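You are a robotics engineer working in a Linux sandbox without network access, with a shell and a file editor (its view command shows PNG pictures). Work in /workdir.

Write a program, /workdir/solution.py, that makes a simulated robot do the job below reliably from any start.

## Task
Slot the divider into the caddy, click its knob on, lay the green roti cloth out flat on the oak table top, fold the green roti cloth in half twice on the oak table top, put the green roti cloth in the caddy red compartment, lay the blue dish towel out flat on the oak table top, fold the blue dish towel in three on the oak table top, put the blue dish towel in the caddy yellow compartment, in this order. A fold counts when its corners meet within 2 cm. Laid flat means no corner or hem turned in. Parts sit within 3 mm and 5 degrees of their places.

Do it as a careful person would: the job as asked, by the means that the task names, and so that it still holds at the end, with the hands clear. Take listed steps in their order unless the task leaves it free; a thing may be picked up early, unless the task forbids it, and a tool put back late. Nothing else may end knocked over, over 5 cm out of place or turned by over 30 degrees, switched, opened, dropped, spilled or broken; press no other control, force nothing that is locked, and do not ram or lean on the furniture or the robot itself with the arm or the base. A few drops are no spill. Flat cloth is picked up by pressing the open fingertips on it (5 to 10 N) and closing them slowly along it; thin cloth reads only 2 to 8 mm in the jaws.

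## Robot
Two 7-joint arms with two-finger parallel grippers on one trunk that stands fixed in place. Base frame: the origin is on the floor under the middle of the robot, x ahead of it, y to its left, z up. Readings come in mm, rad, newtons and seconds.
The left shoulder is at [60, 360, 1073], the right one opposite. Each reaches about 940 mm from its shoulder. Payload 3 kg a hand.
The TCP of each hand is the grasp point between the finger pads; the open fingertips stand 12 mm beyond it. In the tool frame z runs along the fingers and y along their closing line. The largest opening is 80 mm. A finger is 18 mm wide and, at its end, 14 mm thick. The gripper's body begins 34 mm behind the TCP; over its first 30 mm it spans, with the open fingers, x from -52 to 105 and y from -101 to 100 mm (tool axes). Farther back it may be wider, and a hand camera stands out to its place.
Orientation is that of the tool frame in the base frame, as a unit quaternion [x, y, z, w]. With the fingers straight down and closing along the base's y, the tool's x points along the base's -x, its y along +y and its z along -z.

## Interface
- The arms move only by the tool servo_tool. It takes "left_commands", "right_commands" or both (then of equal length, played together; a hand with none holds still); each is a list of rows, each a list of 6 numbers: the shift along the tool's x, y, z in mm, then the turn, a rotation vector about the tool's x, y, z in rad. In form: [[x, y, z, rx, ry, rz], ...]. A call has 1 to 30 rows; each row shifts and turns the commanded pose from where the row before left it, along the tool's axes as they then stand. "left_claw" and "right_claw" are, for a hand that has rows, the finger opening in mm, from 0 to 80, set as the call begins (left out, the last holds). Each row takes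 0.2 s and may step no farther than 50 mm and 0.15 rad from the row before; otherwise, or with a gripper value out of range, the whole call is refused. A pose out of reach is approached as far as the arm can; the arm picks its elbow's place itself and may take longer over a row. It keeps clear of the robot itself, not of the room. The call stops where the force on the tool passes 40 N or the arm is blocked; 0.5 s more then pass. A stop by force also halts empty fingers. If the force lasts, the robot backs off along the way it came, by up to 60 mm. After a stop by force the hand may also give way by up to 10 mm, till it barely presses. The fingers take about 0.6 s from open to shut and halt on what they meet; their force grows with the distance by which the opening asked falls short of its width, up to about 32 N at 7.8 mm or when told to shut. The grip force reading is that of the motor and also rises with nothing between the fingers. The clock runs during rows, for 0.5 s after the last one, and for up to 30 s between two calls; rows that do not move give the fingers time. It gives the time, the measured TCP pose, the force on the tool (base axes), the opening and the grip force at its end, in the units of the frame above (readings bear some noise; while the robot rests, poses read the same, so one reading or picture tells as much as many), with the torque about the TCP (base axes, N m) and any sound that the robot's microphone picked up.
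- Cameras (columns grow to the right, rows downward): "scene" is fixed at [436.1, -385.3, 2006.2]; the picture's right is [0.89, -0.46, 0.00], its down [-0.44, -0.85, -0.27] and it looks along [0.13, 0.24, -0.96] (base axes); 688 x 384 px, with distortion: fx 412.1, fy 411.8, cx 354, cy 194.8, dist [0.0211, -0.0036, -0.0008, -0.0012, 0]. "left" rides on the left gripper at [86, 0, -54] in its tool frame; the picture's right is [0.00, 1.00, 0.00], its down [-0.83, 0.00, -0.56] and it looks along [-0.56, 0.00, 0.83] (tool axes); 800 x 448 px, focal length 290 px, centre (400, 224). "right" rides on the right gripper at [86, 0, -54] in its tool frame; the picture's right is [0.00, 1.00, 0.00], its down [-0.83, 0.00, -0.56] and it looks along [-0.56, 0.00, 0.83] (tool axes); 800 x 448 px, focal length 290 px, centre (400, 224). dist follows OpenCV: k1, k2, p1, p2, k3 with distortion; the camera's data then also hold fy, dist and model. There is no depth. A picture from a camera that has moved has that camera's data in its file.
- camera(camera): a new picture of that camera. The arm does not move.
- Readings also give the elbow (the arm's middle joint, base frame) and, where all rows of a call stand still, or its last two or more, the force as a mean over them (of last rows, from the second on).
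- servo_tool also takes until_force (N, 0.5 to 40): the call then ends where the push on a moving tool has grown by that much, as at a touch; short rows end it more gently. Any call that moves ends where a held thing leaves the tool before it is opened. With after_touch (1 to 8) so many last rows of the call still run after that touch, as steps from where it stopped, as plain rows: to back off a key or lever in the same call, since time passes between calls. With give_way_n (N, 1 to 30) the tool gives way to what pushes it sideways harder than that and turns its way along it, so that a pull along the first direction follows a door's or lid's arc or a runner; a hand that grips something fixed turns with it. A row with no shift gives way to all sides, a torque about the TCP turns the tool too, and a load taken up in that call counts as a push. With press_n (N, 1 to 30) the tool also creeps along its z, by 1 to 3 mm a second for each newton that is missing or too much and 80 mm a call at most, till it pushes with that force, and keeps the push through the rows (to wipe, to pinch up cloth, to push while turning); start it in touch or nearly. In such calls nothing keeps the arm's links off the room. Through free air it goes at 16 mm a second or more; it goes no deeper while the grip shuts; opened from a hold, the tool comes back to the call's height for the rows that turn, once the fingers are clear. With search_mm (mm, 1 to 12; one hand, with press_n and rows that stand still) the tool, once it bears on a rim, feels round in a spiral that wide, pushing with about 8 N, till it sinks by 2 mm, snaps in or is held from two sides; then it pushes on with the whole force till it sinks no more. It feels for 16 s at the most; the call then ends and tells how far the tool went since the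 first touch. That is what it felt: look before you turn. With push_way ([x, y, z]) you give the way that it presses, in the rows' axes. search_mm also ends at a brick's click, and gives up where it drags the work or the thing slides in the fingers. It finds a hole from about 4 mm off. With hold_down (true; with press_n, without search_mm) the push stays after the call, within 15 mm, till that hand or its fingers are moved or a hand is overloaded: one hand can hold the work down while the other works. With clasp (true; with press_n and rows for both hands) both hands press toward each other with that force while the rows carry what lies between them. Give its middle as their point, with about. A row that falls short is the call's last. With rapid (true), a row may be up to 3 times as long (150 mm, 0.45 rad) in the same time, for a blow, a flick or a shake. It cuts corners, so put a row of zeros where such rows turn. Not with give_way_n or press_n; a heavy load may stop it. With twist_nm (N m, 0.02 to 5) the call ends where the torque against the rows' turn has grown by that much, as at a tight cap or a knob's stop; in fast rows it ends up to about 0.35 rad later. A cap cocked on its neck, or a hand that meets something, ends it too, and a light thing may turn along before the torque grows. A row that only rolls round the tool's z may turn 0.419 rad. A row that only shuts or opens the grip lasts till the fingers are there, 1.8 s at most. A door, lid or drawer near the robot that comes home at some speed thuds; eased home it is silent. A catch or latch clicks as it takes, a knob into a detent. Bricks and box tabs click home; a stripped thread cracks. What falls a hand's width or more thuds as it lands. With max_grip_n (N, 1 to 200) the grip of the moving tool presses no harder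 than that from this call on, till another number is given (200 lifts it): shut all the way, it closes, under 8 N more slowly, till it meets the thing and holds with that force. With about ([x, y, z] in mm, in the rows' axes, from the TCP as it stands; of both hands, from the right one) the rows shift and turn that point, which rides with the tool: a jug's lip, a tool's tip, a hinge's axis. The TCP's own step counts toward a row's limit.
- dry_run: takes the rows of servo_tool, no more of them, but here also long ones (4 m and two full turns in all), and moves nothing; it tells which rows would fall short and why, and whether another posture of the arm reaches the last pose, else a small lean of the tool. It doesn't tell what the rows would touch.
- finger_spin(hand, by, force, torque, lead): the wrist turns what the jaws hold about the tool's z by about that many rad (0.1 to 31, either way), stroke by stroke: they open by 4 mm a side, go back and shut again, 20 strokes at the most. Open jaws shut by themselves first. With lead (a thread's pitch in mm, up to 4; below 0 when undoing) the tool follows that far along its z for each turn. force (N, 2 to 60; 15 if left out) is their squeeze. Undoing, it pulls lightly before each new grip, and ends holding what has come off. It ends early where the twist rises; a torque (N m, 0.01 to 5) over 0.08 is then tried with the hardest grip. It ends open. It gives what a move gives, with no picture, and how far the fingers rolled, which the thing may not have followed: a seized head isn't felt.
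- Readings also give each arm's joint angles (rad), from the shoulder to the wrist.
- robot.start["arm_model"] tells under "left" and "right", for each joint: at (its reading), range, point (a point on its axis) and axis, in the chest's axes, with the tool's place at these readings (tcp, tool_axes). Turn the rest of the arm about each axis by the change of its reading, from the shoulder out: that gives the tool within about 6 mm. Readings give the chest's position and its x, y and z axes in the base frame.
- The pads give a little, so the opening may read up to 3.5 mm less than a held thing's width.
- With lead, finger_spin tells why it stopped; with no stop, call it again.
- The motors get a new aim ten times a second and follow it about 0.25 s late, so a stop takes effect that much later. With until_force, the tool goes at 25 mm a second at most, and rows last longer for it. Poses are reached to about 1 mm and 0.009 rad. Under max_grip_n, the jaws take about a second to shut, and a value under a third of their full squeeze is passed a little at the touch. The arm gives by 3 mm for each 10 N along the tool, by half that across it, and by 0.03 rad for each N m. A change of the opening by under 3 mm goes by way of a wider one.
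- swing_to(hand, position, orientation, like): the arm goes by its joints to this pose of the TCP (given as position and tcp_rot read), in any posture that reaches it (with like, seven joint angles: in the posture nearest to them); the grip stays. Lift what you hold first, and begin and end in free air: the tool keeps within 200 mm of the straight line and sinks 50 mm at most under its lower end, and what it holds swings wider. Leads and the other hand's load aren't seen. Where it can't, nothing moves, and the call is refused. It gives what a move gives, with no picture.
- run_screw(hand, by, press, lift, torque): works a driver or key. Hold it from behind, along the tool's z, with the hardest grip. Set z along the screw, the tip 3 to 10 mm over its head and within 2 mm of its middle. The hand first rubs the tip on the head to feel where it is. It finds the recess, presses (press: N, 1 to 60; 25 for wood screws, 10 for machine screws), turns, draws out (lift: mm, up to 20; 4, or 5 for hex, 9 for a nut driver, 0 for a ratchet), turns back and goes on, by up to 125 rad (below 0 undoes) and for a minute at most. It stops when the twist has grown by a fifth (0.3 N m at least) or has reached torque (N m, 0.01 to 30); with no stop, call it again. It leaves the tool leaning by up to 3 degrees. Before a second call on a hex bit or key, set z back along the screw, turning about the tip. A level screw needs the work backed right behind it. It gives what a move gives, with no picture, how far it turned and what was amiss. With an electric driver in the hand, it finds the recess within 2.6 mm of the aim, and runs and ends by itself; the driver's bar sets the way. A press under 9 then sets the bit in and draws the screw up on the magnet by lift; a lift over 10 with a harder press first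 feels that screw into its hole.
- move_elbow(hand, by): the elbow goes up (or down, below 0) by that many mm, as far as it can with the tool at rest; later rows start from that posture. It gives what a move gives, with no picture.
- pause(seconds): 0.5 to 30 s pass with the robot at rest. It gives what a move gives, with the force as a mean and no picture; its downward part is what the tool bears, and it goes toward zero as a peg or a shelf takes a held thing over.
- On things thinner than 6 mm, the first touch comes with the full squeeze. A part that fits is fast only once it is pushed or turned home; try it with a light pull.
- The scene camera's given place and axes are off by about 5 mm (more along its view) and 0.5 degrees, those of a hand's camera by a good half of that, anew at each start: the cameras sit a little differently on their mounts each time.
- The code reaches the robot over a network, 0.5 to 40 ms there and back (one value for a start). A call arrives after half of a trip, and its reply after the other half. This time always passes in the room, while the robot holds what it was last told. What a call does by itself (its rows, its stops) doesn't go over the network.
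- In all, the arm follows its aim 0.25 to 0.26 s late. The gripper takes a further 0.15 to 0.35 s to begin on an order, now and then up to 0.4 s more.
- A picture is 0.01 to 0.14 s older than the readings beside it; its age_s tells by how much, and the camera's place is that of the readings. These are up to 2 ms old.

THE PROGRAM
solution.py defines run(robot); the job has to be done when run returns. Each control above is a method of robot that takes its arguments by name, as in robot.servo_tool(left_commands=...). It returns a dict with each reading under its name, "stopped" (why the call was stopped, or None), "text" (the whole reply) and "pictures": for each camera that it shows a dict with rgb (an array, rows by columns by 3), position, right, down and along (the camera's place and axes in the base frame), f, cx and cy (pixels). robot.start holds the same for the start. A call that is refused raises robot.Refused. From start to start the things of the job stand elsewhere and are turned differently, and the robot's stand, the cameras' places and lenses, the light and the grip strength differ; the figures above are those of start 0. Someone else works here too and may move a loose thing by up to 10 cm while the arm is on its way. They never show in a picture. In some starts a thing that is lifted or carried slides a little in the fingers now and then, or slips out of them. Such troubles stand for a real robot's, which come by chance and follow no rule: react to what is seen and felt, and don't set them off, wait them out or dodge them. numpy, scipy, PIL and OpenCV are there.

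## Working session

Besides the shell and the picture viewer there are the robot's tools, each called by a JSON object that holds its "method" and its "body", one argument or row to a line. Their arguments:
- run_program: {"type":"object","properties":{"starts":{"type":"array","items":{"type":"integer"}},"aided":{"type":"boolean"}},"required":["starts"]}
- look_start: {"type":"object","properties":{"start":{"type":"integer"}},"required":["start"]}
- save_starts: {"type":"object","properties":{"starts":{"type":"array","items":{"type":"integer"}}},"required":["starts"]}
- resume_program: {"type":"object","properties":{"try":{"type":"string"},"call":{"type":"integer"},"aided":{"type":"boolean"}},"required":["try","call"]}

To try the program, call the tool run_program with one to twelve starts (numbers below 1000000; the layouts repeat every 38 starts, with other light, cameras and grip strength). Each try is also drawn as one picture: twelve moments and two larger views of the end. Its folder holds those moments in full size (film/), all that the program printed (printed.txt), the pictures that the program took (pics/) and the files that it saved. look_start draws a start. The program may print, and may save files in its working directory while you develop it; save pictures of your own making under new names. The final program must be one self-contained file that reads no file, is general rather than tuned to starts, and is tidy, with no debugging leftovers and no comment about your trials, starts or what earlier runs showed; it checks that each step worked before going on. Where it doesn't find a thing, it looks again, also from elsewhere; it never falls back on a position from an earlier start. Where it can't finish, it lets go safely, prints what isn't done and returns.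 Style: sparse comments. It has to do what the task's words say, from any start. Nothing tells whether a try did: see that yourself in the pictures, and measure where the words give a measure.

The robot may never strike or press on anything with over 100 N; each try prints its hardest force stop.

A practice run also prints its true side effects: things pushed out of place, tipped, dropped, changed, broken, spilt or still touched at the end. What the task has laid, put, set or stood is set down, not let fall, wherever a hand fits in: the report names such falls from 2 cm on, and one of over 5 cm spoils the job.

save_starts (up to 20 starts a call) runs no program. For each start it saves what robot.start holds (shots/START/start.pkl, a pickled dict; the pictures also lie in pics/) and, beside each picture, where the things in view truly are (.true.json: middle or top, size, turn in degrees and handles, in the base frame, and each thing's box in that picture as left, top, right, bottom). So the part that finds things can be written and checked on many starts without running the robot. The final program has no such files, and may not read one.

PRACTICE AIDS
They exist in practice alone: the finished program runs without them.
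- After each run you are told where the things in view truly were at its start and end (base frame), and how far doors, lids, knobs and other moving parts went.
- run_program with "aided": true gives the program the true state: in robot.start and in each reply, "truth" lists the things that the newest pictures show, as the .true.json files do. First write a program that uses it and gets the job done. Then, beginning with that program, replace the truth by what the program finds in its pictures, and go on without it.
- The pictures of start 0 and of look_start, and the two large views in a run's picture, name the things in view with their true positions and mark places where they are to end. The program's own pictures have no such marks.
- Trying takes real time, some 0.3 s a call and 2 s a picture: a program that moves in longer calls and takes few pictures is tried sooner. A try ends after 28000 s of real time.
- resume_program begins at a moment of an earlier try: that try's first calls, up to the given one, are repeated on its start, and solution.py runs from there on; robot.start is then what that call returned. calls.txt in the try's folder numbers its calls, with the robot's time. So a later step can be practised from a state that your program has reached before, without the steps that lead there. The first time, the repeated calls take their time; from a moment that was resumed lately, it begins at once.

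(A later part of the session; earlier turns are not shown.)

```bash
cd /workdir; cat dev/p3_cloth.py
```

```text
SIZE = {'green': (290.0, 290.0), 'blue': (253.0, 382.0)}
PACKET = {'green': (145.0, 145.0), 'blue': (127.0, 253.0)}
BAY = {'green': (WALL - HALF[1], SLOT - BOARD[1]), 'blue': (SLOT + BOARD[1], HALF[1] - WALL)}
INNER, OUTER = 385.0, 785.0
ASIDE = vec(500, 540, 980), tool(-0.9)


def sides_of(q):
    return np.linalg.norm(q - np.roll(q, -1, 0), axis=1)


def crease(q, side, share, inset):
    """Two points on the line that cuts this side of a quadrangle, and the opposite one, at that share."""
    q = np.roll(q, -side, 0)
    a, b = q[0] + share * (q[1] - q[0]), q[3] + share * (q[2] - q[3])
    inset = min(inset, (norm(b - a) - 116) / 2)
    return [a + inset * unit(b - a), b - inset * unit(b - a)]


def splay_for(angle, span):
    """How far two hands lean apart so that one arm clears the other."""
    return 0.17 * np.clip((abs(math.cos(angle)) - 0.35) / 0.3, 0, 1) * (span < 310)


def over(xy, height):
    return at(xy, TOP + TIP + height)


class Frame:
    """A place on the table for a cloth: u runs away from the robot, v to the left."""

    def __init__(self, centre, angle):
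        self.centre, self.u = np.array(centre, float), way(angle)
        self.v = perp(self.u)

    def point(self, along, across):
        return self.centre + along * self.u + across * self.v


class Linen:
    """Finding a cloth and laying it out flat."""

    def __init__(self, bench, colour):
        self.bench, self.arms, self.table, self.colour = bench, bench.arms, bench.table, colour
        self.edge, self.border = self.table[0] - TABLE[0] + 10, self.table[1] - 10
        if bench.holder:
            end = bench.holder[0] + 110 * lengthways(bench.holder)
            self.border = max(self.border, end[1] + 35 if end[0] < 830 else -math.inf)
        self.last = self.table + vec(-60, 290)
        self.trail = vec(0, 0)
        self.shut = 0

    def recover(self):
        """Set down whatever is held, and bring both arms back to their plain posture."""
        a = self.arms
        held = [h for h in HANDS if 0.6 < a.width(h) < 15]
        if held:
            drop = min(a.aim[h][0][2] for h in held) - TOP - 35
            a.play(a.route([a.shifted(held, -UP * max(drop - 75, 0))], 30))
            a.feel(a.shifted(held, -UP * np.clip(drop, 1, 75)), 5)
        a.hold(HANDS, 2, claw=60)
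        a.play(a.route([a.rise()]))
        for h in HANDS:
            a.untwist(h, *PARK[h])

    def look_down(self, h, xy, height):
        a = self.arms
        a.move(a.rise(), {h: a.nearer(h, *eye(at(xy - vec(15, 0), TOP + height), tool(0, -0.35))), OTHER[h]: PARK[OTHER[h]]}, claw=80)
        return a.look(h)

    def survey(self, height=430):
        """The cloth's outline from above, from elsewhere if it is not wholly in sight."""
        xy, seen = self.last, []
        elsewhere = [self.table + p for p in ((-150, 300), (-150, -300), (100, 250), (100, -300))]
        while len(seen) < 3:
            view = self.look_down('left' if xy[1] > self.table[1] - 80 else 'right', xy, height + 40 * len(seen))
            lo, hi = np.maximum(self.table - TABLE + 10, xy - 420), np.minimum(self.table + TABLE - 10, xy + 420)
            s = Sheet(view, self.colour, lo, hi, TOP + 2)
            if s.area:
                seen.append(s)
                xy = s.middle
                if s.whole:
                    break
            elif elsewhere:
                xy = elsewhere.pop(0)
            else:
                raise Trouble('it is not in sight')
        self.last = s.middle
        return s

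    def pinch(self, grips, opening, most=26.0):
        """Press the open fingertips on the cloth and close them; True if each hand has some of it."""
        a = self.arms
        above = lambda height: {h: (over(p, height), R) for h, (p, R) in grips.items()}
        a.move(a.rise(), above(110), above(60), claw=opening)
        if getattr(self, 'peek', 0): [a.look(h) for h in grips]  #dbg
        a.move(above(40), above(24))
        a.feel(above(5), 5)
        for _ in range(3):
            a.hold(grips, 4, press_n=7)
            if all(a.force(h)[2] > 4 for h in grips):
                break
        say(a, 'press')  #dbg
        for _ in range(2):
            if a.hold(grips, 5 + (opening > 60), claw=self.shut, press_n=7):
                break
        say(a, 'pinch')  #dbg
        log('widths', opening, [a.width(h) for h in grips])  #dbg
        if getattr(self, 'peek', 0): [a.look(h) for h in grips]; print([a.width(h) for h in grips], end=' ')  #dbg
        if all(0.6 < a.width(h) < most for h in grips):
            return True
        print('MISS', end=' ')  #dbg
        a.hold(grips, 4, claw=opening, press_n=3)
        return False

    def usable(self, h, p, R, opening=40):
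        a, q = self.arms, over(p, 3)
        fingers = [vec(x, side * (opening / 2 + y), TIP) for x in (-9, 9) for y in (0, 14) for side in (-1, 1)] + [vec(0, y, TIP) for y in (-10, 0, 10)]
        return (a.spare(h, q, R) > 2 and a.radius(h, q) > 340 and abs(a.roll(h, q, R)) < 2.75 and p[0] > self.edge + 8
                and self.bench.room(q + np.vstack([HAND, fingers]) @ R.T + self.on_floor(p) * 6 * UP, hollow=True) > 1)

    def on_floor(self, p):
        caddy = self.bench.caddy
        return (abs((at(p, 0) - caddy[0]) @ caddy[1])[:2] < HALF).all()

    def grip(self, h, p, yaw, splay=0.0):
        """A pose for a pinch at p, leaning about the closing line if reach or the caddy call for it."""
        for lean in (splay, 0, -0.15, 0.15, -0.3, 0.3, -0.45):
            if self.usable(h, p, tool(yaw, lean)):
                return p, tool(yaw, lean)

    def pair(self, points, ways):
        """Share two grips out between the hands; each camera looks along its way."""
        for hands in (HANDS, HANDS[::-1]):
            gap = (points[0] - points[1]) * SIDE[hands[0]]
            if gap[1] > -40 and norm(gap) > 130 + 60 * unit(gap)[0] ** 2:
                grips = {h: self.grip(h, p, heading(d), splay_for(heading(gap), norm(gap))) for h, p, d in zip(hands, points, ways)}
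                if all(grips.values()):
                    return grips

    def options(self, s, inset):
        """Ways to lift the cloth by two points: score, grips, the way into the cloth, its length that way, kind."""
        n, (short, long) = len(s.rim), SIZE[s.colour]
        edge = lambda k: s.rim[k % n] + inset * s.inward[k % n]
        sides = lambda k, m: (long, short) if s.lengthwise[(k + np.arange(m)) % n].mean() > 0.5 else (short, long)
        for k0, m in s.hems:
            i, j = (k0 + 17) % n, (k0 + m - 17) % n
            grips = self.pair([edge(i), edge(j)], [s.along[(i + 5) % n], -s.along[j - 5]])
            if grips:
                body, (full, hang) = perp(unit(s.rim[j] - s.rim[i])), sides(k0, m)
                share = min(m / full, 1.0)
                score = 230 + 370 * share + 150 * share * (s.square_at(k0) + s.square_at(k0 + m)) - 50 * body @ self.trail
                yield score, grips, body, hang, 'hem'
        for c in s.corners:
            for d in s.corners:
                u, gap = unit(d.point - c.point), norm(d.point - c.point)
                if c.square * d.square > 0.07 and c.ways[1] @ u > 0.8 and d.ways[0] @ u < -0.8:
                    full, hang = sides(c.k, (d.k - c.k) % n)
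                    grips = -60 < gap - full < 15 and self.pair([edge(c.k + 17), edge(d.k - 17)], [c.ways[1], d.ways[0]])
                    if grips:
                        yield 330 + 500 * math.sqrt(c.square * d.square) - 50 * perp(u) @ self.trail, grips, perp(u), hang, 'hem'
        for k0, m in s.hems:
            for end, d in ((k0, 1), (k0 + m, -1)):
                k = (end + d * min(m - 14, 110)) % n
                for c in s.corners:
                    p, q = edge(k), c.point + (inset + 8) * c.inward
                    reach = norm(c.point - s.rim[end % n])
                    grips = norm(q - p) > 200 and self.pair([p, q], [s.along[k] * np.sign(s.along[k] @ (q - p)), c.inward])
                    if grips:
                        body = perp(unit(q - p)) * np.sign(perp(q - p) @ s.inward[k])
                        yield 170 * s.square_at(end) + 100 * c.square + min(m, 124) + 0.5 * reach, grips, body, 0.45 * (short + long), 'skew'

    def place(self, length, width):
        """Where a cloth of this size lies best within reach of both hands."""
        def room(f):
            gaps = [f.point(-length / 2, -width / 2)[0] - self.edge - 5]
            for h in HANDS:
                for end in (-1, 1):
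                    r = self.arms.radius(h, f.point(end * (length / 2 - 10), SIDE[h] * (width / 2 - 18)))
                    gaps += [r - INNER, OUTER - r]
            return min(gaps + [25]) - 20 * abs(heading(f.u) + 0.1) - abs(f.centre[0] - 590) / 50
        return max((Frame((x, self.border + (width * math.cos(t) + length * math.sin(t)) / 2), -t)
                    for x in range(500, 720, 10) for t in np.arange(0, 0.6, 0.05)), key=room)

    def duo(self, centre, angle, span, height, tilt=0.0, splay=0.0):
        """Both hands on a line, the left one toward angle, their fingers tilted about it."""
        splay = max(splay, splay_for(angle, span))
        turned = lambda h, t: turn(at(way(angle), 0), t) @ tool(angle + math.pi * (h == 'left'), splay)
        return {h: self.arms.stretched(h, over(centre + SIDE[h] * span / 2 * way(angle), height), turned(h, t), 0.3)
                for h, t in zip(HANDS, np.broadcast_to(tilt, 2))}

    def sweep(self, span, stops, splay=0.0):
        """Poses for both hands through stops of centre, angle, height and tilt."""
        poses = []
        for now, stop in zip(stops, stops[1:]):
            n = int(abs(stop[1] - now[1]) / 0.13) + 1
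            for t in np.arange(1, n + 1) / n:
                centre, angle, height, tilt = (x + (y - x) * t for x, y in zip(now, stop))
                poses.append(self.duo(centre, angle, span, height, tilt, splay))
        return poses

    def abreast(self, f, along, span, height, tilt=0.0):
        return self.duo(f.point(along, 0), heading(f.v), span, height, tilt, 0.15 * (span < 170))

    def within(self, f, along, span, height):
        a = self.arms
        while abs(along) > 5 and any(a.spare(h, p, R) < 5 or a.radius(h, p) < INNER - 25 - height / 5 for h, (p, R) in self.abreast(f, along, span, height).items()):
            along -= 5 * np.sign(along)
        return along

    def spread(self, grips, body, length, misses):
        """Lift by two grips, pull taut, shake and lay down dragging, the same side up; None if out of reach."""
        a = self.arms
        gap = grips['left'][0] - grips['right'][0]
        span, hang, angle = norm(gap) - 10, length - 30, wrap(heading(gap) - 1.5) + 1.5
        ahead, top = -1 if perp(gap) @ body < 0 else 1, hang + 45
        f = self.place(length, max(span + 50, 257))
        middle = self.within(f, -ahead * 60, span + 150, top)
        centre = grips['right'][0] + gap / 2
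        above = lambda height: {h: (over(p, height), R) for h, (p, R) in grips.items()}
        lift = [above(70)] + self.sweep(span, [(centre, angle, 70, 0), (centre, angle, 130, 0), (f.point(middle, 0), heading(f.v), top, 0)], 0.15 * (span < 170))
        if not a.can(above(110), above(0), *lift):
            return None
        if not self.pinch(grips, 40 + 8 * misses):
            return False
        a.move(*lift, step=40)
        a.feel(self.abreast(f, middle, span + 150, top), 2.5)
        was = span  #dbg
        span = norm(a.pose('left')[0] - a.pose('right')[0]) - 5
        log('spread', ahead, was, span); print('w', a.width('left'), a.width('right'), end=' ')  #dbg
        f = self.place(length, max(span + 40, 257))
        self.last = f.centre
        end = self.within(f, ahead * (length / 2 - 32), span, 0)
        start = self.within(f, end - ahead * (hang + 100), span, top)
        a.move(self.abreast(f, start, span, top))
        a.move(*[self.abreast(f, start + ahead * d, span, top) for d in (110, 0, 110, 0, 0, 0, 0, 0)], step=140, rapid=True)
        slope = min(abs(end - start), hang + 50) - 15
        a.move(self.abreast(f, start, span, hang + 10), self.abreast(f, start + ahead * slope, span, 38, -0.2 * ahead), self.abreast(f, end, span, 25, -0.5 * ahead), step=36)
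        say(a, 'laid')  #dbg
        a.hold(HANDS, 2, claw=56)
        self.trail = -ahead * f.u
        return True

    def holds(self, s, misses):
        """Single grips on the cloth, the best first: its corners, other tips, then any part of it."""
        tips = s.corners + [Corner(s, k) for k in range(0, len(s.rim), 30) if s.bend[k] > 0.2]
        tips.sort(key=lambda c: -c.square - norm(c.point - s.middle) / 150 - (c in s.corners))
        for c in tips[misses // 2:]:
            yield c.point + (22 + 8 * (misses % 2)) * c.inward, heading(-c.inward)
        depth = ndimage.distance_transform_edt(s.mask)[::14, ::14]
        for k in np.argsort(-depth.ravel())[misses:(depth > 8).sum()]:
            for yaw in (1.57, 0):
                yield s.lo + 14 * vec(*np.unravel_index(k, depth.shape))[::-1], yaw

    def trawl(self, s, start, end, misses=0):
        """Lift by one point and lay down dragging, that point first; the right hand fetches it from afar."""
        a = self.arms
        for h in HANDS if s.middle[1] > self.table[1] - 60 else ['right']:
            if h == 'right':
                start, end = vec(start[0], self.border - 20), vec(start[0], self.border + 170)
            ahead = heading(end - start)
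            for p, yaw in self.holds(s, misses):
                flip = min((0, math.pi), key=lambda flip: max(abs(a.roll(h, at(q, 0), tool(y + flip))) for q, y in ((p, yaw), (start, ahead), (end, ahead))))
                grip = self.grip(h, p, yaw + flip)
                if grip:
                    break
            else:
                continue
            draw(s, 'one', [p])  #dbg
            print('one' + h[0], end=' ')  #dbg
            a.move(a.rise(), {OTHER[h]: PARK['right'] if h == 'left' else ASIDE})
            if not self.pinch({h: grip}, 42):
                return False
            hang = math.hypot(*SIZE[s.colour]) - 40
            pose = lambda xy, height: {h: a.stretched(h, over(xy, height), tool(ahead + flip), 0.35 if height < 100 else 0.6)}
            lift = [pose((2 * p + s.middle) / 3, 200)] if h == 'left' else [a.rise(), pose(p, hang + 90)]
            a.move(*lift, pose(start, hang + (40 if h == 'left' else 90)), step=40)
            a.hold([h], 2)
            a.move(pose(start, hang), pose(end + 30 * unit(start - end), 22), pose(end, 10), step=40)
            say(a, 'laid')  #dbg
            a.hold([h], 2, claw=50)
            self.trail, self.last = vec(0, 0), (start + end) / 2
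            return True
        raise Trouble('it is out of reach')

    def trawl_across(self, s, misses=0):
        x = max(self.edge + 130, 470)
        return self.trawl(s, vec(x, self.border - 60), vec(x, self.border + (330 if self.colour == 'green' else 390)), misses)

    def set_aside(self):
        """Move the cloth to the table's left end if it lies where another is to be worked on."""
        for misses in range(4):
            s = self.survey()
            if not ((s.rim[:, 1] < self.border + 360) & (s.rim[:, 0] < 800)).any():
                return
            y = self.table[1] + TABLE[1] - 100
            self.trawl(s, vec(max(430, self.edge + 50), y), vec(830, y), misses)

    def is_flat(self, s):
        q, dents = s.quad()
        print('|', s.area // 1000, end=' ')  #dbg
        if s.area > 0.85 * np.prod(SIZE[s.colour]): print(*np.int32(sides_of(q)), 'd%d' % dents.max(), end=' ')  #dbg
        log('survey', s.colour, s.area, sides_of(q), dents, s.hems, [(int(c.k), round(c.square, 2)) for c in s.corners])  #dbg
        return dents.max() < 9 and (np.sort(sides_of(q)) > np.repeat(SIZE[s.colour], 2) - 9).all()

    def flatten(self, tries=24, heap=True):
        """Lift and lay the cloth again and again till all four hems and corners show; gives the corners."""
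        full, best, stalls, misses = np.prod(SIZE[self.colour]), 0, 0, 0
        for _ in range(tries):
            try:
                s = self.survey()
                if self.is_flat(s):
                    draw(s, 'flat')  #dbg
                    return s.quad()[0]
                stalls = 0 if s.area > 1.06 * best else stalls + (not misses)
                best, nearly = max(best, s.area), s.area > 0.82 * full
                across = lambda body: 200 * abs(body[0]) * (nearly and stalls % 3 == 2)
                options = sorted(self.options(s, 14 + 4 * misses), key=lambda o: across(o[2]) - o[0])
                if heap or not nearly and stalls > 1 or stalls > 6 or misses > 2:
                    options = [o for o in options if o[0] > 650 and heap and s.area > 0.55 * full]
                done = None
                for _, grips, body, length, kind in options[:5]:
                    done = self.spread(grips, body, length, misses)
                    if done is not None:
                        print(kind, end=' ')  #dbg
                        draw(s, kind, [p for p, R in grips.values()])  #dbg
                        break
                else:
                    done, best = self.trawl_across(s, misses), 0
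                misses, heap = 0 if done else (misses + 1) % 6, heap and not done
            except Trouble as e:
                print('TROUBLE', e, end=' ')  #dbg
                self.recover()
        raise Trouble('it would not lie flat')
```

```bash
cd /workdir; cat dev/p4_fold.py; cat dev/x13.py; cat dev/labfn.py
```

```text
def lay(end, ahead, angle, hang, low=12):
    """Stops that lay a hanging cloth down dragging, the hands coming to rest at end."""
    start = end - ahead * (hang + 35)
    return [(start, angle, hang + 30, 0), (start, angle, hang + 8, 0), (start + ahead * hang, angle, low + 12, 0), (end, angle, low, 0)]


class Folder(Linen):
    """Folding a flat cloth, and putting it into its compartment."""

    def drape(self, ends, stops, opening, most=26.0):
        """Pinch at two points, carry the cloth through stops(centre, angle) and let go."""
        a = self.arms
        orders = sorted((ends, ends[::-1]), key=lambda e: abs(wrap(heading(e[0] - e[1]) - 1.4)))
        for (left, right), splay in itertools.product(orders, (0, 0.12, 0.22)):
            centre, angle, span = (left + right) / 2, wrap(heading(left - right) - 1.5) + 1.5, norm(left - right)
            path = stops(centre, angle) if -0.45 < angle < 3.4 else None
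            if path:
                grips, poses = self.duo(centre, angle, span, 0, 0, splay / 2), self.sweep(span, [(centre, angle, 0, 0)] + path, splay)
                if a.can(self.duo(centre, angle, span, 110, 0, splay / 2), grips, *poses):
                    break
        else:
            print('NOPLAN', end=' ')  #dbg
            return False
        log('drape', centre, angle * 57.3, span, splay)  #dbg
        grips = {h: (p[:2], R) for h, (p, R) in grips.items()}
        self.peek = 1  #dbg
        held = any(self.pinch(grips, opening - less, most) for less in (0, 4, 8))
        self.peek = 0  #dbg
        if not held:
            return False
        a.move(*poses, step=26)
        say(a, 'laid')  #dbg
        a.hold(HANDS, 3, claw=66)
        return True

    def measure(self, height, tag):
        s = self.survey(height)
        q, dents = s.quad()
        print(tag, *np.int32(sides_of(q)), 'd%d' % dents.max(), end=' ')  #dbg
        draw(s, tag)  #dbg
        return q

    def halve_twice(self, q):
        goal = vec(max(590, self.edge + 170), self.border + 45)
        if not self.drape(crease(q, 0, 0.5, 18), lambda c, ang: [(c, ang, 150, 0)] + lay(goal, vec(0, -1), 0.05, 120), 50):
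            return None
        self.last = goal + vec(0, 50)
        q = self.measure(370, 'half')
        ahead = unit(q[1] + q[2] - q[0] - q[3])
        if not self.drape(crease(q, 0, 0.5, 17), lambda c, ang: [(c, ang, 137, 0)] + lay(c + 30 * ahead, ahead, ang, 107), 76, 7):
            return None
        return self.measure(280, 'quarter')

    def in_three(self, q):
        side = 0 if norm(q[1] - q[0]) > norm(q[2] - q[1]) else 1
        hem = (q[side] + q[side - 1]) / 2

        def arc(c, angle):
            ahead, r = unit(hem - c), norm(hem - c) / 2 - 23
            return [(c + ahead * r * (1 - math.cos(t)), angle, (r + 12) * math.sin(t) ** 0.9, 0) for t in np.linspace(0, math.pi, 11)[1:-1]] + [(c + ahead * 2 * r, angle, 14, 0)]
        if not self.drape(crease(q, side, 2 / 3, 18), arc, 50):
            return None
        self.last = hem + 85 * unit(q.mean(0) - hem)
        return self.measure(360, 'thirds')

    def bay(self, x=0.0, y=0.0):
        return self.bench.inside(x, np.mean(BAY[self.colour]) + y, 0)[:2]

    def stow_solo(self, q, sides, opening=60, inset=20):
        a = self.arms
        lengthwise = self.bench.caddy[1][:2, 0]
        for side, sense in itertools.product(sides, (1, -1)):
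            p = (q[side] + q[(side + 1) % 4]) / 2
            inward, length = unit(q.mean(0) - p), 2 * norm(q.mean(0) - p)
            g, ahead, hang = p + inset * inward, sense * lengthwise, length - inset - opening / 2
            yaws = heading(inward) - sense * math.pi / 2, heading(lengthwise) + math.pi / 2
            pose = lambda xy, z, k=1, tilt=0.0: {'right': a.stretched('right', over(xy, z), tool(yaws[k], tilt, heading(ahead)))}
            end = self.bay(sense * min(length / 2 + 15 - inset, 100))
            start = end - ahead * (hang + 15)
            start = start + ahead * max(0, (self.bay(-sense * 112) - start) @ ahead)
            path = [pose(g + inward * hang * 0.3, hang * 0.6, 0), pose(g + inward * hang * 0.6, hang + 130, 0), pose(start, hang + 130)]
            down = [pose(start, hang + 14), pose(end - 15 * ahead, 42, 1, 0.2), pose(end, 30, 1, 0.4)]
            grip = pose(g, 0, 0)['right']
            a.move(a.rise(), {'left': ASIDE})
            if abs(a.roll('right', *grip)) < 2.7 and a.can(pose(g, 110, 0), pose(g, 0, 0), *path, *down):
                break
        else:
            print('NOPLAN', end=' ')  #dbg
            return False
        log('solo', side, sense, g, start, end)  #dbg
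        self.peek = 1  #dbg
        held = any(self.pinch({'right': (g, grip[1])}, opening + more, 7) for more in (0, 5, 10))
        self.peek = 0  #dbg
        if not held:
            return False
        a.move(*path, step=28)
        a.hold(['right'], 3)
        a.look('right')  #dbg
        a.move(*down, step=20)
        say(a, 'laid')  #dbg
        a.look('right')  #dbg
        a.hold(['right'], 3, claw=56)
        self.last = self.bay()
        return True

    def stow_duo(self, q, opening=60, inset=20):
        sides = sides_of(q)
        i = int(sides[0] > sides[1])
        width = (sides[i] + sides[i + 2]) / 2
        hang, turned = width - inset - opening / 2, heading(self.bench.caddy[1][:, 0]) + math.pi
        for share, tilts in itertools.product((inset / width, 1 - inset / width), (vec(0.35, 0.35), vec(0.35, 0.15), vec(0.45, 0))):
            ends = crease(q, i, share, 20)

            def stops(c, angle):
                out = perp(way(angle))
                if out @ (c - q.mean(0)) > 0:
                    return [(c - out * 30, angle, 55, 0), (c - out * 50, angle, hang + 110, 0), (self.bay(0, 230), turned, hang + 110, tilts), (self.bay(0, 50), turned, hang + 110, tilts),
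                            (self.bay(0, 50), turned, hang + 14, tilts), (self.bay(0, -28), turned, 48, tilts), (self.bay(0, -48), turned, 31, tilts)]
            if self.drape(ends, stops, opening, 7):
                log('duo', tilts * 100)  #dbg
                self.last = self.bay()
                return True
        return False

    def stowed(self):
        view = self.look_down('right', self.bay(), 300)
        self.bench.refit(view)
        fence = np.array([self.bench.inside(x * (HALF[0] - WALL - 2), y, 0)[:2] for x, y in zip((-1, 1, 1, -1), np.repeat(BAY[self.colour] + vec(2, -2), 2))])
        s = Sheet(view, self.colour, self.bay() - 300, self.bay() + 300, TOP + FLOOR + 4, fence)
        if s.area:
            q, dents = s.quad()
            print('stowed', *np.int32(sides_of(q)), 'd%d' % dents.max(), end=' ')  #dbg
            draw(s, 'stowed')  #dbg
            return q


def closeup(F, p, yaw, height, h):
    a = F.arms
    pose = a.stretched(h, over(p + 25 * way(yaw), height), tool(yaw))
    a.move(a.rise(), {OTHER[h]: PARK['right'] if h == 'left' else ASIDE})
    if abs(a.roll(h, *pose)) < 2.7 and a.can({h: (pose[0] + 90 * UP, pose[1])}, {h: pose}):
        a.move({h: (pose[0] + 90 * UP, pose[1])}, {h: pose}, claw=80)
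        dump(a, h, 'near')


def run(robot):
    t0 = time.time()
    a = Arms(robot)
    b = Bench(a)
    sid = start_id(robot)
    try:
        b.survey()
        b.slot_divider()
        b.click_knob()
        print('rigid', round(a.read['clock']), end=' ')
    except Trouble as e:
        print('TROUBLE', e)
    G, B = Folder(b, 'green'), Folder(b, 'blue')
    try:
        G.trawl_across(G.survey())
        B.set_aside()
        G.heap = False
        q = G.halve_twice(G.flatten(12, False))
        if q is not None:
            closeup(G, q[3], -0.6, 35, 'left')
            if G.stow_solo(q, [1]):
                q = G.stowed()
                if q is not None:
                    closeup(G, q[3], -0.4, 55, 'right')
    except Trouble as e:
        print('TROUBLE', e)
        G.recover()
    print(round(a.read['clock']))
    try:
        q = B.in_three(B.flatten(12))
        if q is not None:
            i = int(sides_of(q)[0] > sides_of(q)[1])
            order = sorted((i, i + 2), key=lambda k: norm((q[k] + q[(k + 1) % 4]) / 2 - a.shoulder['right'][:2]))
            print('solo' if sid % 2 else 'duo', end=' ')
            if B.stow_solo(q, order) if sid % 2 else B.stow_duo(q):
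                B.stowed()
    except Trouble as e:
        print('TROUBLE', e)
        B.recover()
    a.move(a.rise(200))
    print(round(a.read['clock']), 'real', round(time.time() - t0))
def once(F, heap=False):
    try:
        F.flatten(1, heap)
        print('FLAT')
    except Trouble as e:
        pass
def corners(F, q, h='left', height=60):
    """close views of a cloth's outline from low above its middle"""
    a = F.arms
    v = F.look_down(h, q.mean(0), 230); COUNT[0] += 1
    img, _ = v.plan(q.mean(0) - 190, q.mean(0) + 190, TOP + 2, 0.5)
    cv2.imwrite('p%03d_plan.png' % COUNT[0], np.ascontiguousarray(img[:, :, ::-1].transpose(1, 0, 2)[::-1, ::-1]))
def spy(F, hands, tag):
    for h in hands:
        COUNT[0] += 1
        cv2.imwrite('c%03d_%s_%s.png' % (COUNT[0], tag, h[0]), F.arms.look(h).rgb[:, :, ::-1])
def fold1(F, shut=1, opening=50):
    F.shut = shut; F.last = vec(585, 155)
    q = F.survey().quad()[0]
    goal = vec(max(590, F.edge + 170), F.border + 45)
    F.drape(crease(q, 0, 0.5, 18), lambda c, ang: [(c, ang, 150, 0)] + lay(goal, vec(0, -1), 0.05, 120), opening)
    F.arms.move(F.arms.rise())
def near(F, p, yaw, height, h='left'):
    a = F.arms
    pose = a.stretched(h, over(p + 25 * way(yaw), height), tool(yaw))
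    a.move(a.rise(), {h: (pose[0] + 90 * UP, pose[1])}, {h: pose}, claw=80)
    spy(F, [h], 'near')
def fold2(F, opening=76, io=15, ic=15, shut=0, step=26, look=True, splay=0.0, press=7):
    a = F.arms
    F.shut = shut; F.last = vec(590, 90)
    q = F.measure(370, 'half')
    ahead = unit(q[1] + q[2] - q[0] - q[3])
    r, l = (q[0] + q[1]) / 2, (q[2] + q[3]) / 2
    l, r = l + io * unit(r - l), r + ic * unit(l - r)
    c, ang, span = (l + r) / 2, heading(l - r), norm(l - r)
    hang = 145 - opening / 2
    grips = F.duo(c, ang, span, 0, 0, splay)
    F.pinch({h: (p[:2], R) for h, (p, R) in grips.items()}, opening)
    print(a.width('left'), a.width('right'), end=' ')
    stops = [(c, ang, 0, 0), (c, ang, 55, 0), (c, ang, hang + 30, 0)] + lay(c + 30 * ahead, ahead, ang, hang)
    poses = F.sweep(span, stops, splay)
    if look:
        spy(F, ['left'], 'pinch')
        a.move(poses[0], step=step); spy(F, ['left'], 'mid')
        a.move(poses[1], step=step); spy(F, ['left'], 'top')
        a.hold(HANDS, 8); spy(F, HANDS, 'wait')
        a.move(*poses[2:], step=step); spy(F, ['left'], 'laid')
    else:
        a.move(*poses, step=step)
    print(a.width('left'), a.width('right'), end=' ')
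    a.hold(HANDS, 3, claw=66)
    q = F.measure(280, 'quarter')
    near(F, q[3], -0.6, 35)
def fold1s(F, profile, shut=1, opening=50, inset=18, look=(), step=26, side=0, ahead=(0, -1), ang2=0.05):
    """profile: list of (advance, height above hang or absolute if given as 3-tuple)"""
    a = F.arms
    F.shut = shut; F.last = vec(585, 155)
    q = F.survey().quad()[0]
    r, l = crease(q, side, 0.5, inset)
    if side: l, r = r, l
    c, ang, span = (l + r) / 2, wrap(heading(l - r) - 1.5) + 1.5, norm(l - r)
    hang, ahead = 145 - opening / 2, vec(*ahead)
    goal = vec(590, F.border + 45)
    start = goal - ahead * profile[-1][0]
    F.pinch({h: (p[:2], R) for h, (p, R) in F.duo(c, ang, span, 0).items()}, opening)
    a.move(*F.sweep(span, [(c, ang, 0, 0), (c, ang, hang + 30, 0), (start, ang2, hang + 30, 0)]), step=26)
    a.hold(HANDS, 3)
    if look: spy(F, HANDS, 'hang')
    k0 = 0
    poses = [F.duo(start + ahead * d, ang2, span, z) for d, z in profile]
    for k in list(look) + [len(profile) - 1]:
        if k >= k0: a.move(*poses[k0:k + 1], step=step)
        k0 = k + 1
        if k in look: spy(F, HANDS, 'lay%d' % k)
    a.hold(HANDS, 3, claw=66)
    F.last = goal + vec(0, 50)
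    return F.measure(370, 'half')
def plan_spy(F, h, xy, tag, half=70):
    v = F.arms.look(h); COUNT[0] += 1
    img, _ = v.plan(xy - half, xy + half, TOP + 2, half / 150)
    im = np.ascontiguousarray(img[:, :, ::-1].transpose(1, 0, 2)[::-1, ::-1]); im = np.clip(im * (210 / np.percentile(im, 98)), 0, 255).astype(np.uint8)
    cv2.line(im, (5, 295), (5 + int(20 * 150 / half), 295), (0, 0, 255), 2)
    cv2.imwrite('c%03d_%s_%s.png' % (COUNT[0], tag, h[0]), im)
def relay(F, variants, shut=1, opening=50, inset=18, side=0):
    a = F.arms
    F.shut = shut; F.last = vec(585, 155)
    q = F.survey().quad()[0]
    r, l = crease(q, side, 0.5, inset)
    c, ang, span = (l + r) / 2, wrap(heading(l - r) - 1.5) + 1.5, norm(l - r)
    hang, mid = 145 - opening / 2, vec(590, 160)
    F.pinch({h: (p[:2], R) for h, (p, R) in F.duo(c, ang, span, 0).items()}, opening)
    a.move(*F.sweep(span, [(c, ang, 0, 0), (c, ang, hang + 30, 0), (mid, 0.05, hang + 30, 0)]), step=26)
    for d, more, step, kind in variants:
        ahead = vec(0, d); start = mid - 110 * ahead
        prof = {0: [(0, 12), (140, -16), (170, -32), (215, -66)], 1: [(0, 6), (40, -10), (170, -14), (215, -66)], 2: [(0, 0), (130, -45), (215, -66)]}[kind]
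        a.move(F.duo(start, 0.05, span + more, hang + 30), step=40); a.hold(HANDS, 2)
        a.move(*[F.duo(start + ahead * x, 0.05, span + more, hang + z) for x, z in prof], step=step)
        print(np.round(a.force('left')[0] - a.force('right')[0], 1), end=' ')
        for h in HANDS:
            plan_spy(F, h, start + ahead * 130 + vec(SIDE[h] * 135, 0), '%d_%d_%d_%d' % (d, more, step, kind))
        a.move(F.duo(start + ahead * 180, 0.05, span + more, hang + 30), step=40)
def wide_spy(F, tag):
    a = F.arms
    for h in HANDS:
        v = a.look(h); COUNT[0] += 1; p, R = a.pose(h)
        X, Y = np.meshgrid(np.arange(-140, 140, 0.4), np.arange(40, -60, -0.4))
        P = at(p, TOP + 2) + X[..., None] * unit(at(R[:, 1], 0)) + Y[..., None] * unit(at(R[:, 0], 0))
        im = cv2.remap(v.rgb, v.project(P).astype(np.float32), None, cv2.INTER_LINEAR)[:, :, ::-1]
        im = np.clip(im * (210 / np.percentile(im, 98)), 0, 255).astype(np.uint8)
        for x in range(-130, 131, 10): cv2.line(im, (int((x + 140) * 2.5), 20), (int((x + 140) * 2.5), 40 if x % 50 else 60), (0, 0, 255), 1)
        cv2.imwrite('c%03d_%s_%s.png' % (COUNT[0], tag, h[0]), im)
def repinch(F, variants, inset=18):
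    a = F.arms
    F.last = vec(585, 155)
    q = F.survey().quad()[0]
    r, l = crease(q, 0, 0.5, inset)
    c, ang, span = (l + r) / 2, wrap(heading(l - r) - 1.5) + 1.5, norm(l - r)
    for opening, shut, press, shift in variants:
        cc = c + shift * perp(way(ang))
        a.move(a.rise(50) if a.aim['left'][0][2] < 780 else a.rise(), F.duo(cc, ang, span, 40), F.duo(cc, ang, span, 20), claw=opening)
        a.feel(F.duo(cc, ang, span, 3), 5); a.hold(HANDS, 4, press_n=press)
        a.hold(HANDS, 2, claw=shut, press_n=press); a.hold(HANDS, 2, press_n=press)
        print([a.width(h) for h in HANDS], end=' ')
        a.move(F.duo(cc, ang, span, 5)); wide_spy(F, '%d_%d_%d_%d' % (opening, shut, press, shift))
        a.feel(F.duo(cc, ang, span, -2), 4); a.hold(HANDS, 2, press_n=press)
        a.hold(HANDS, 2, claw=opening, press_n=press); a.hold(HANDS, 1, press_n=press)
```

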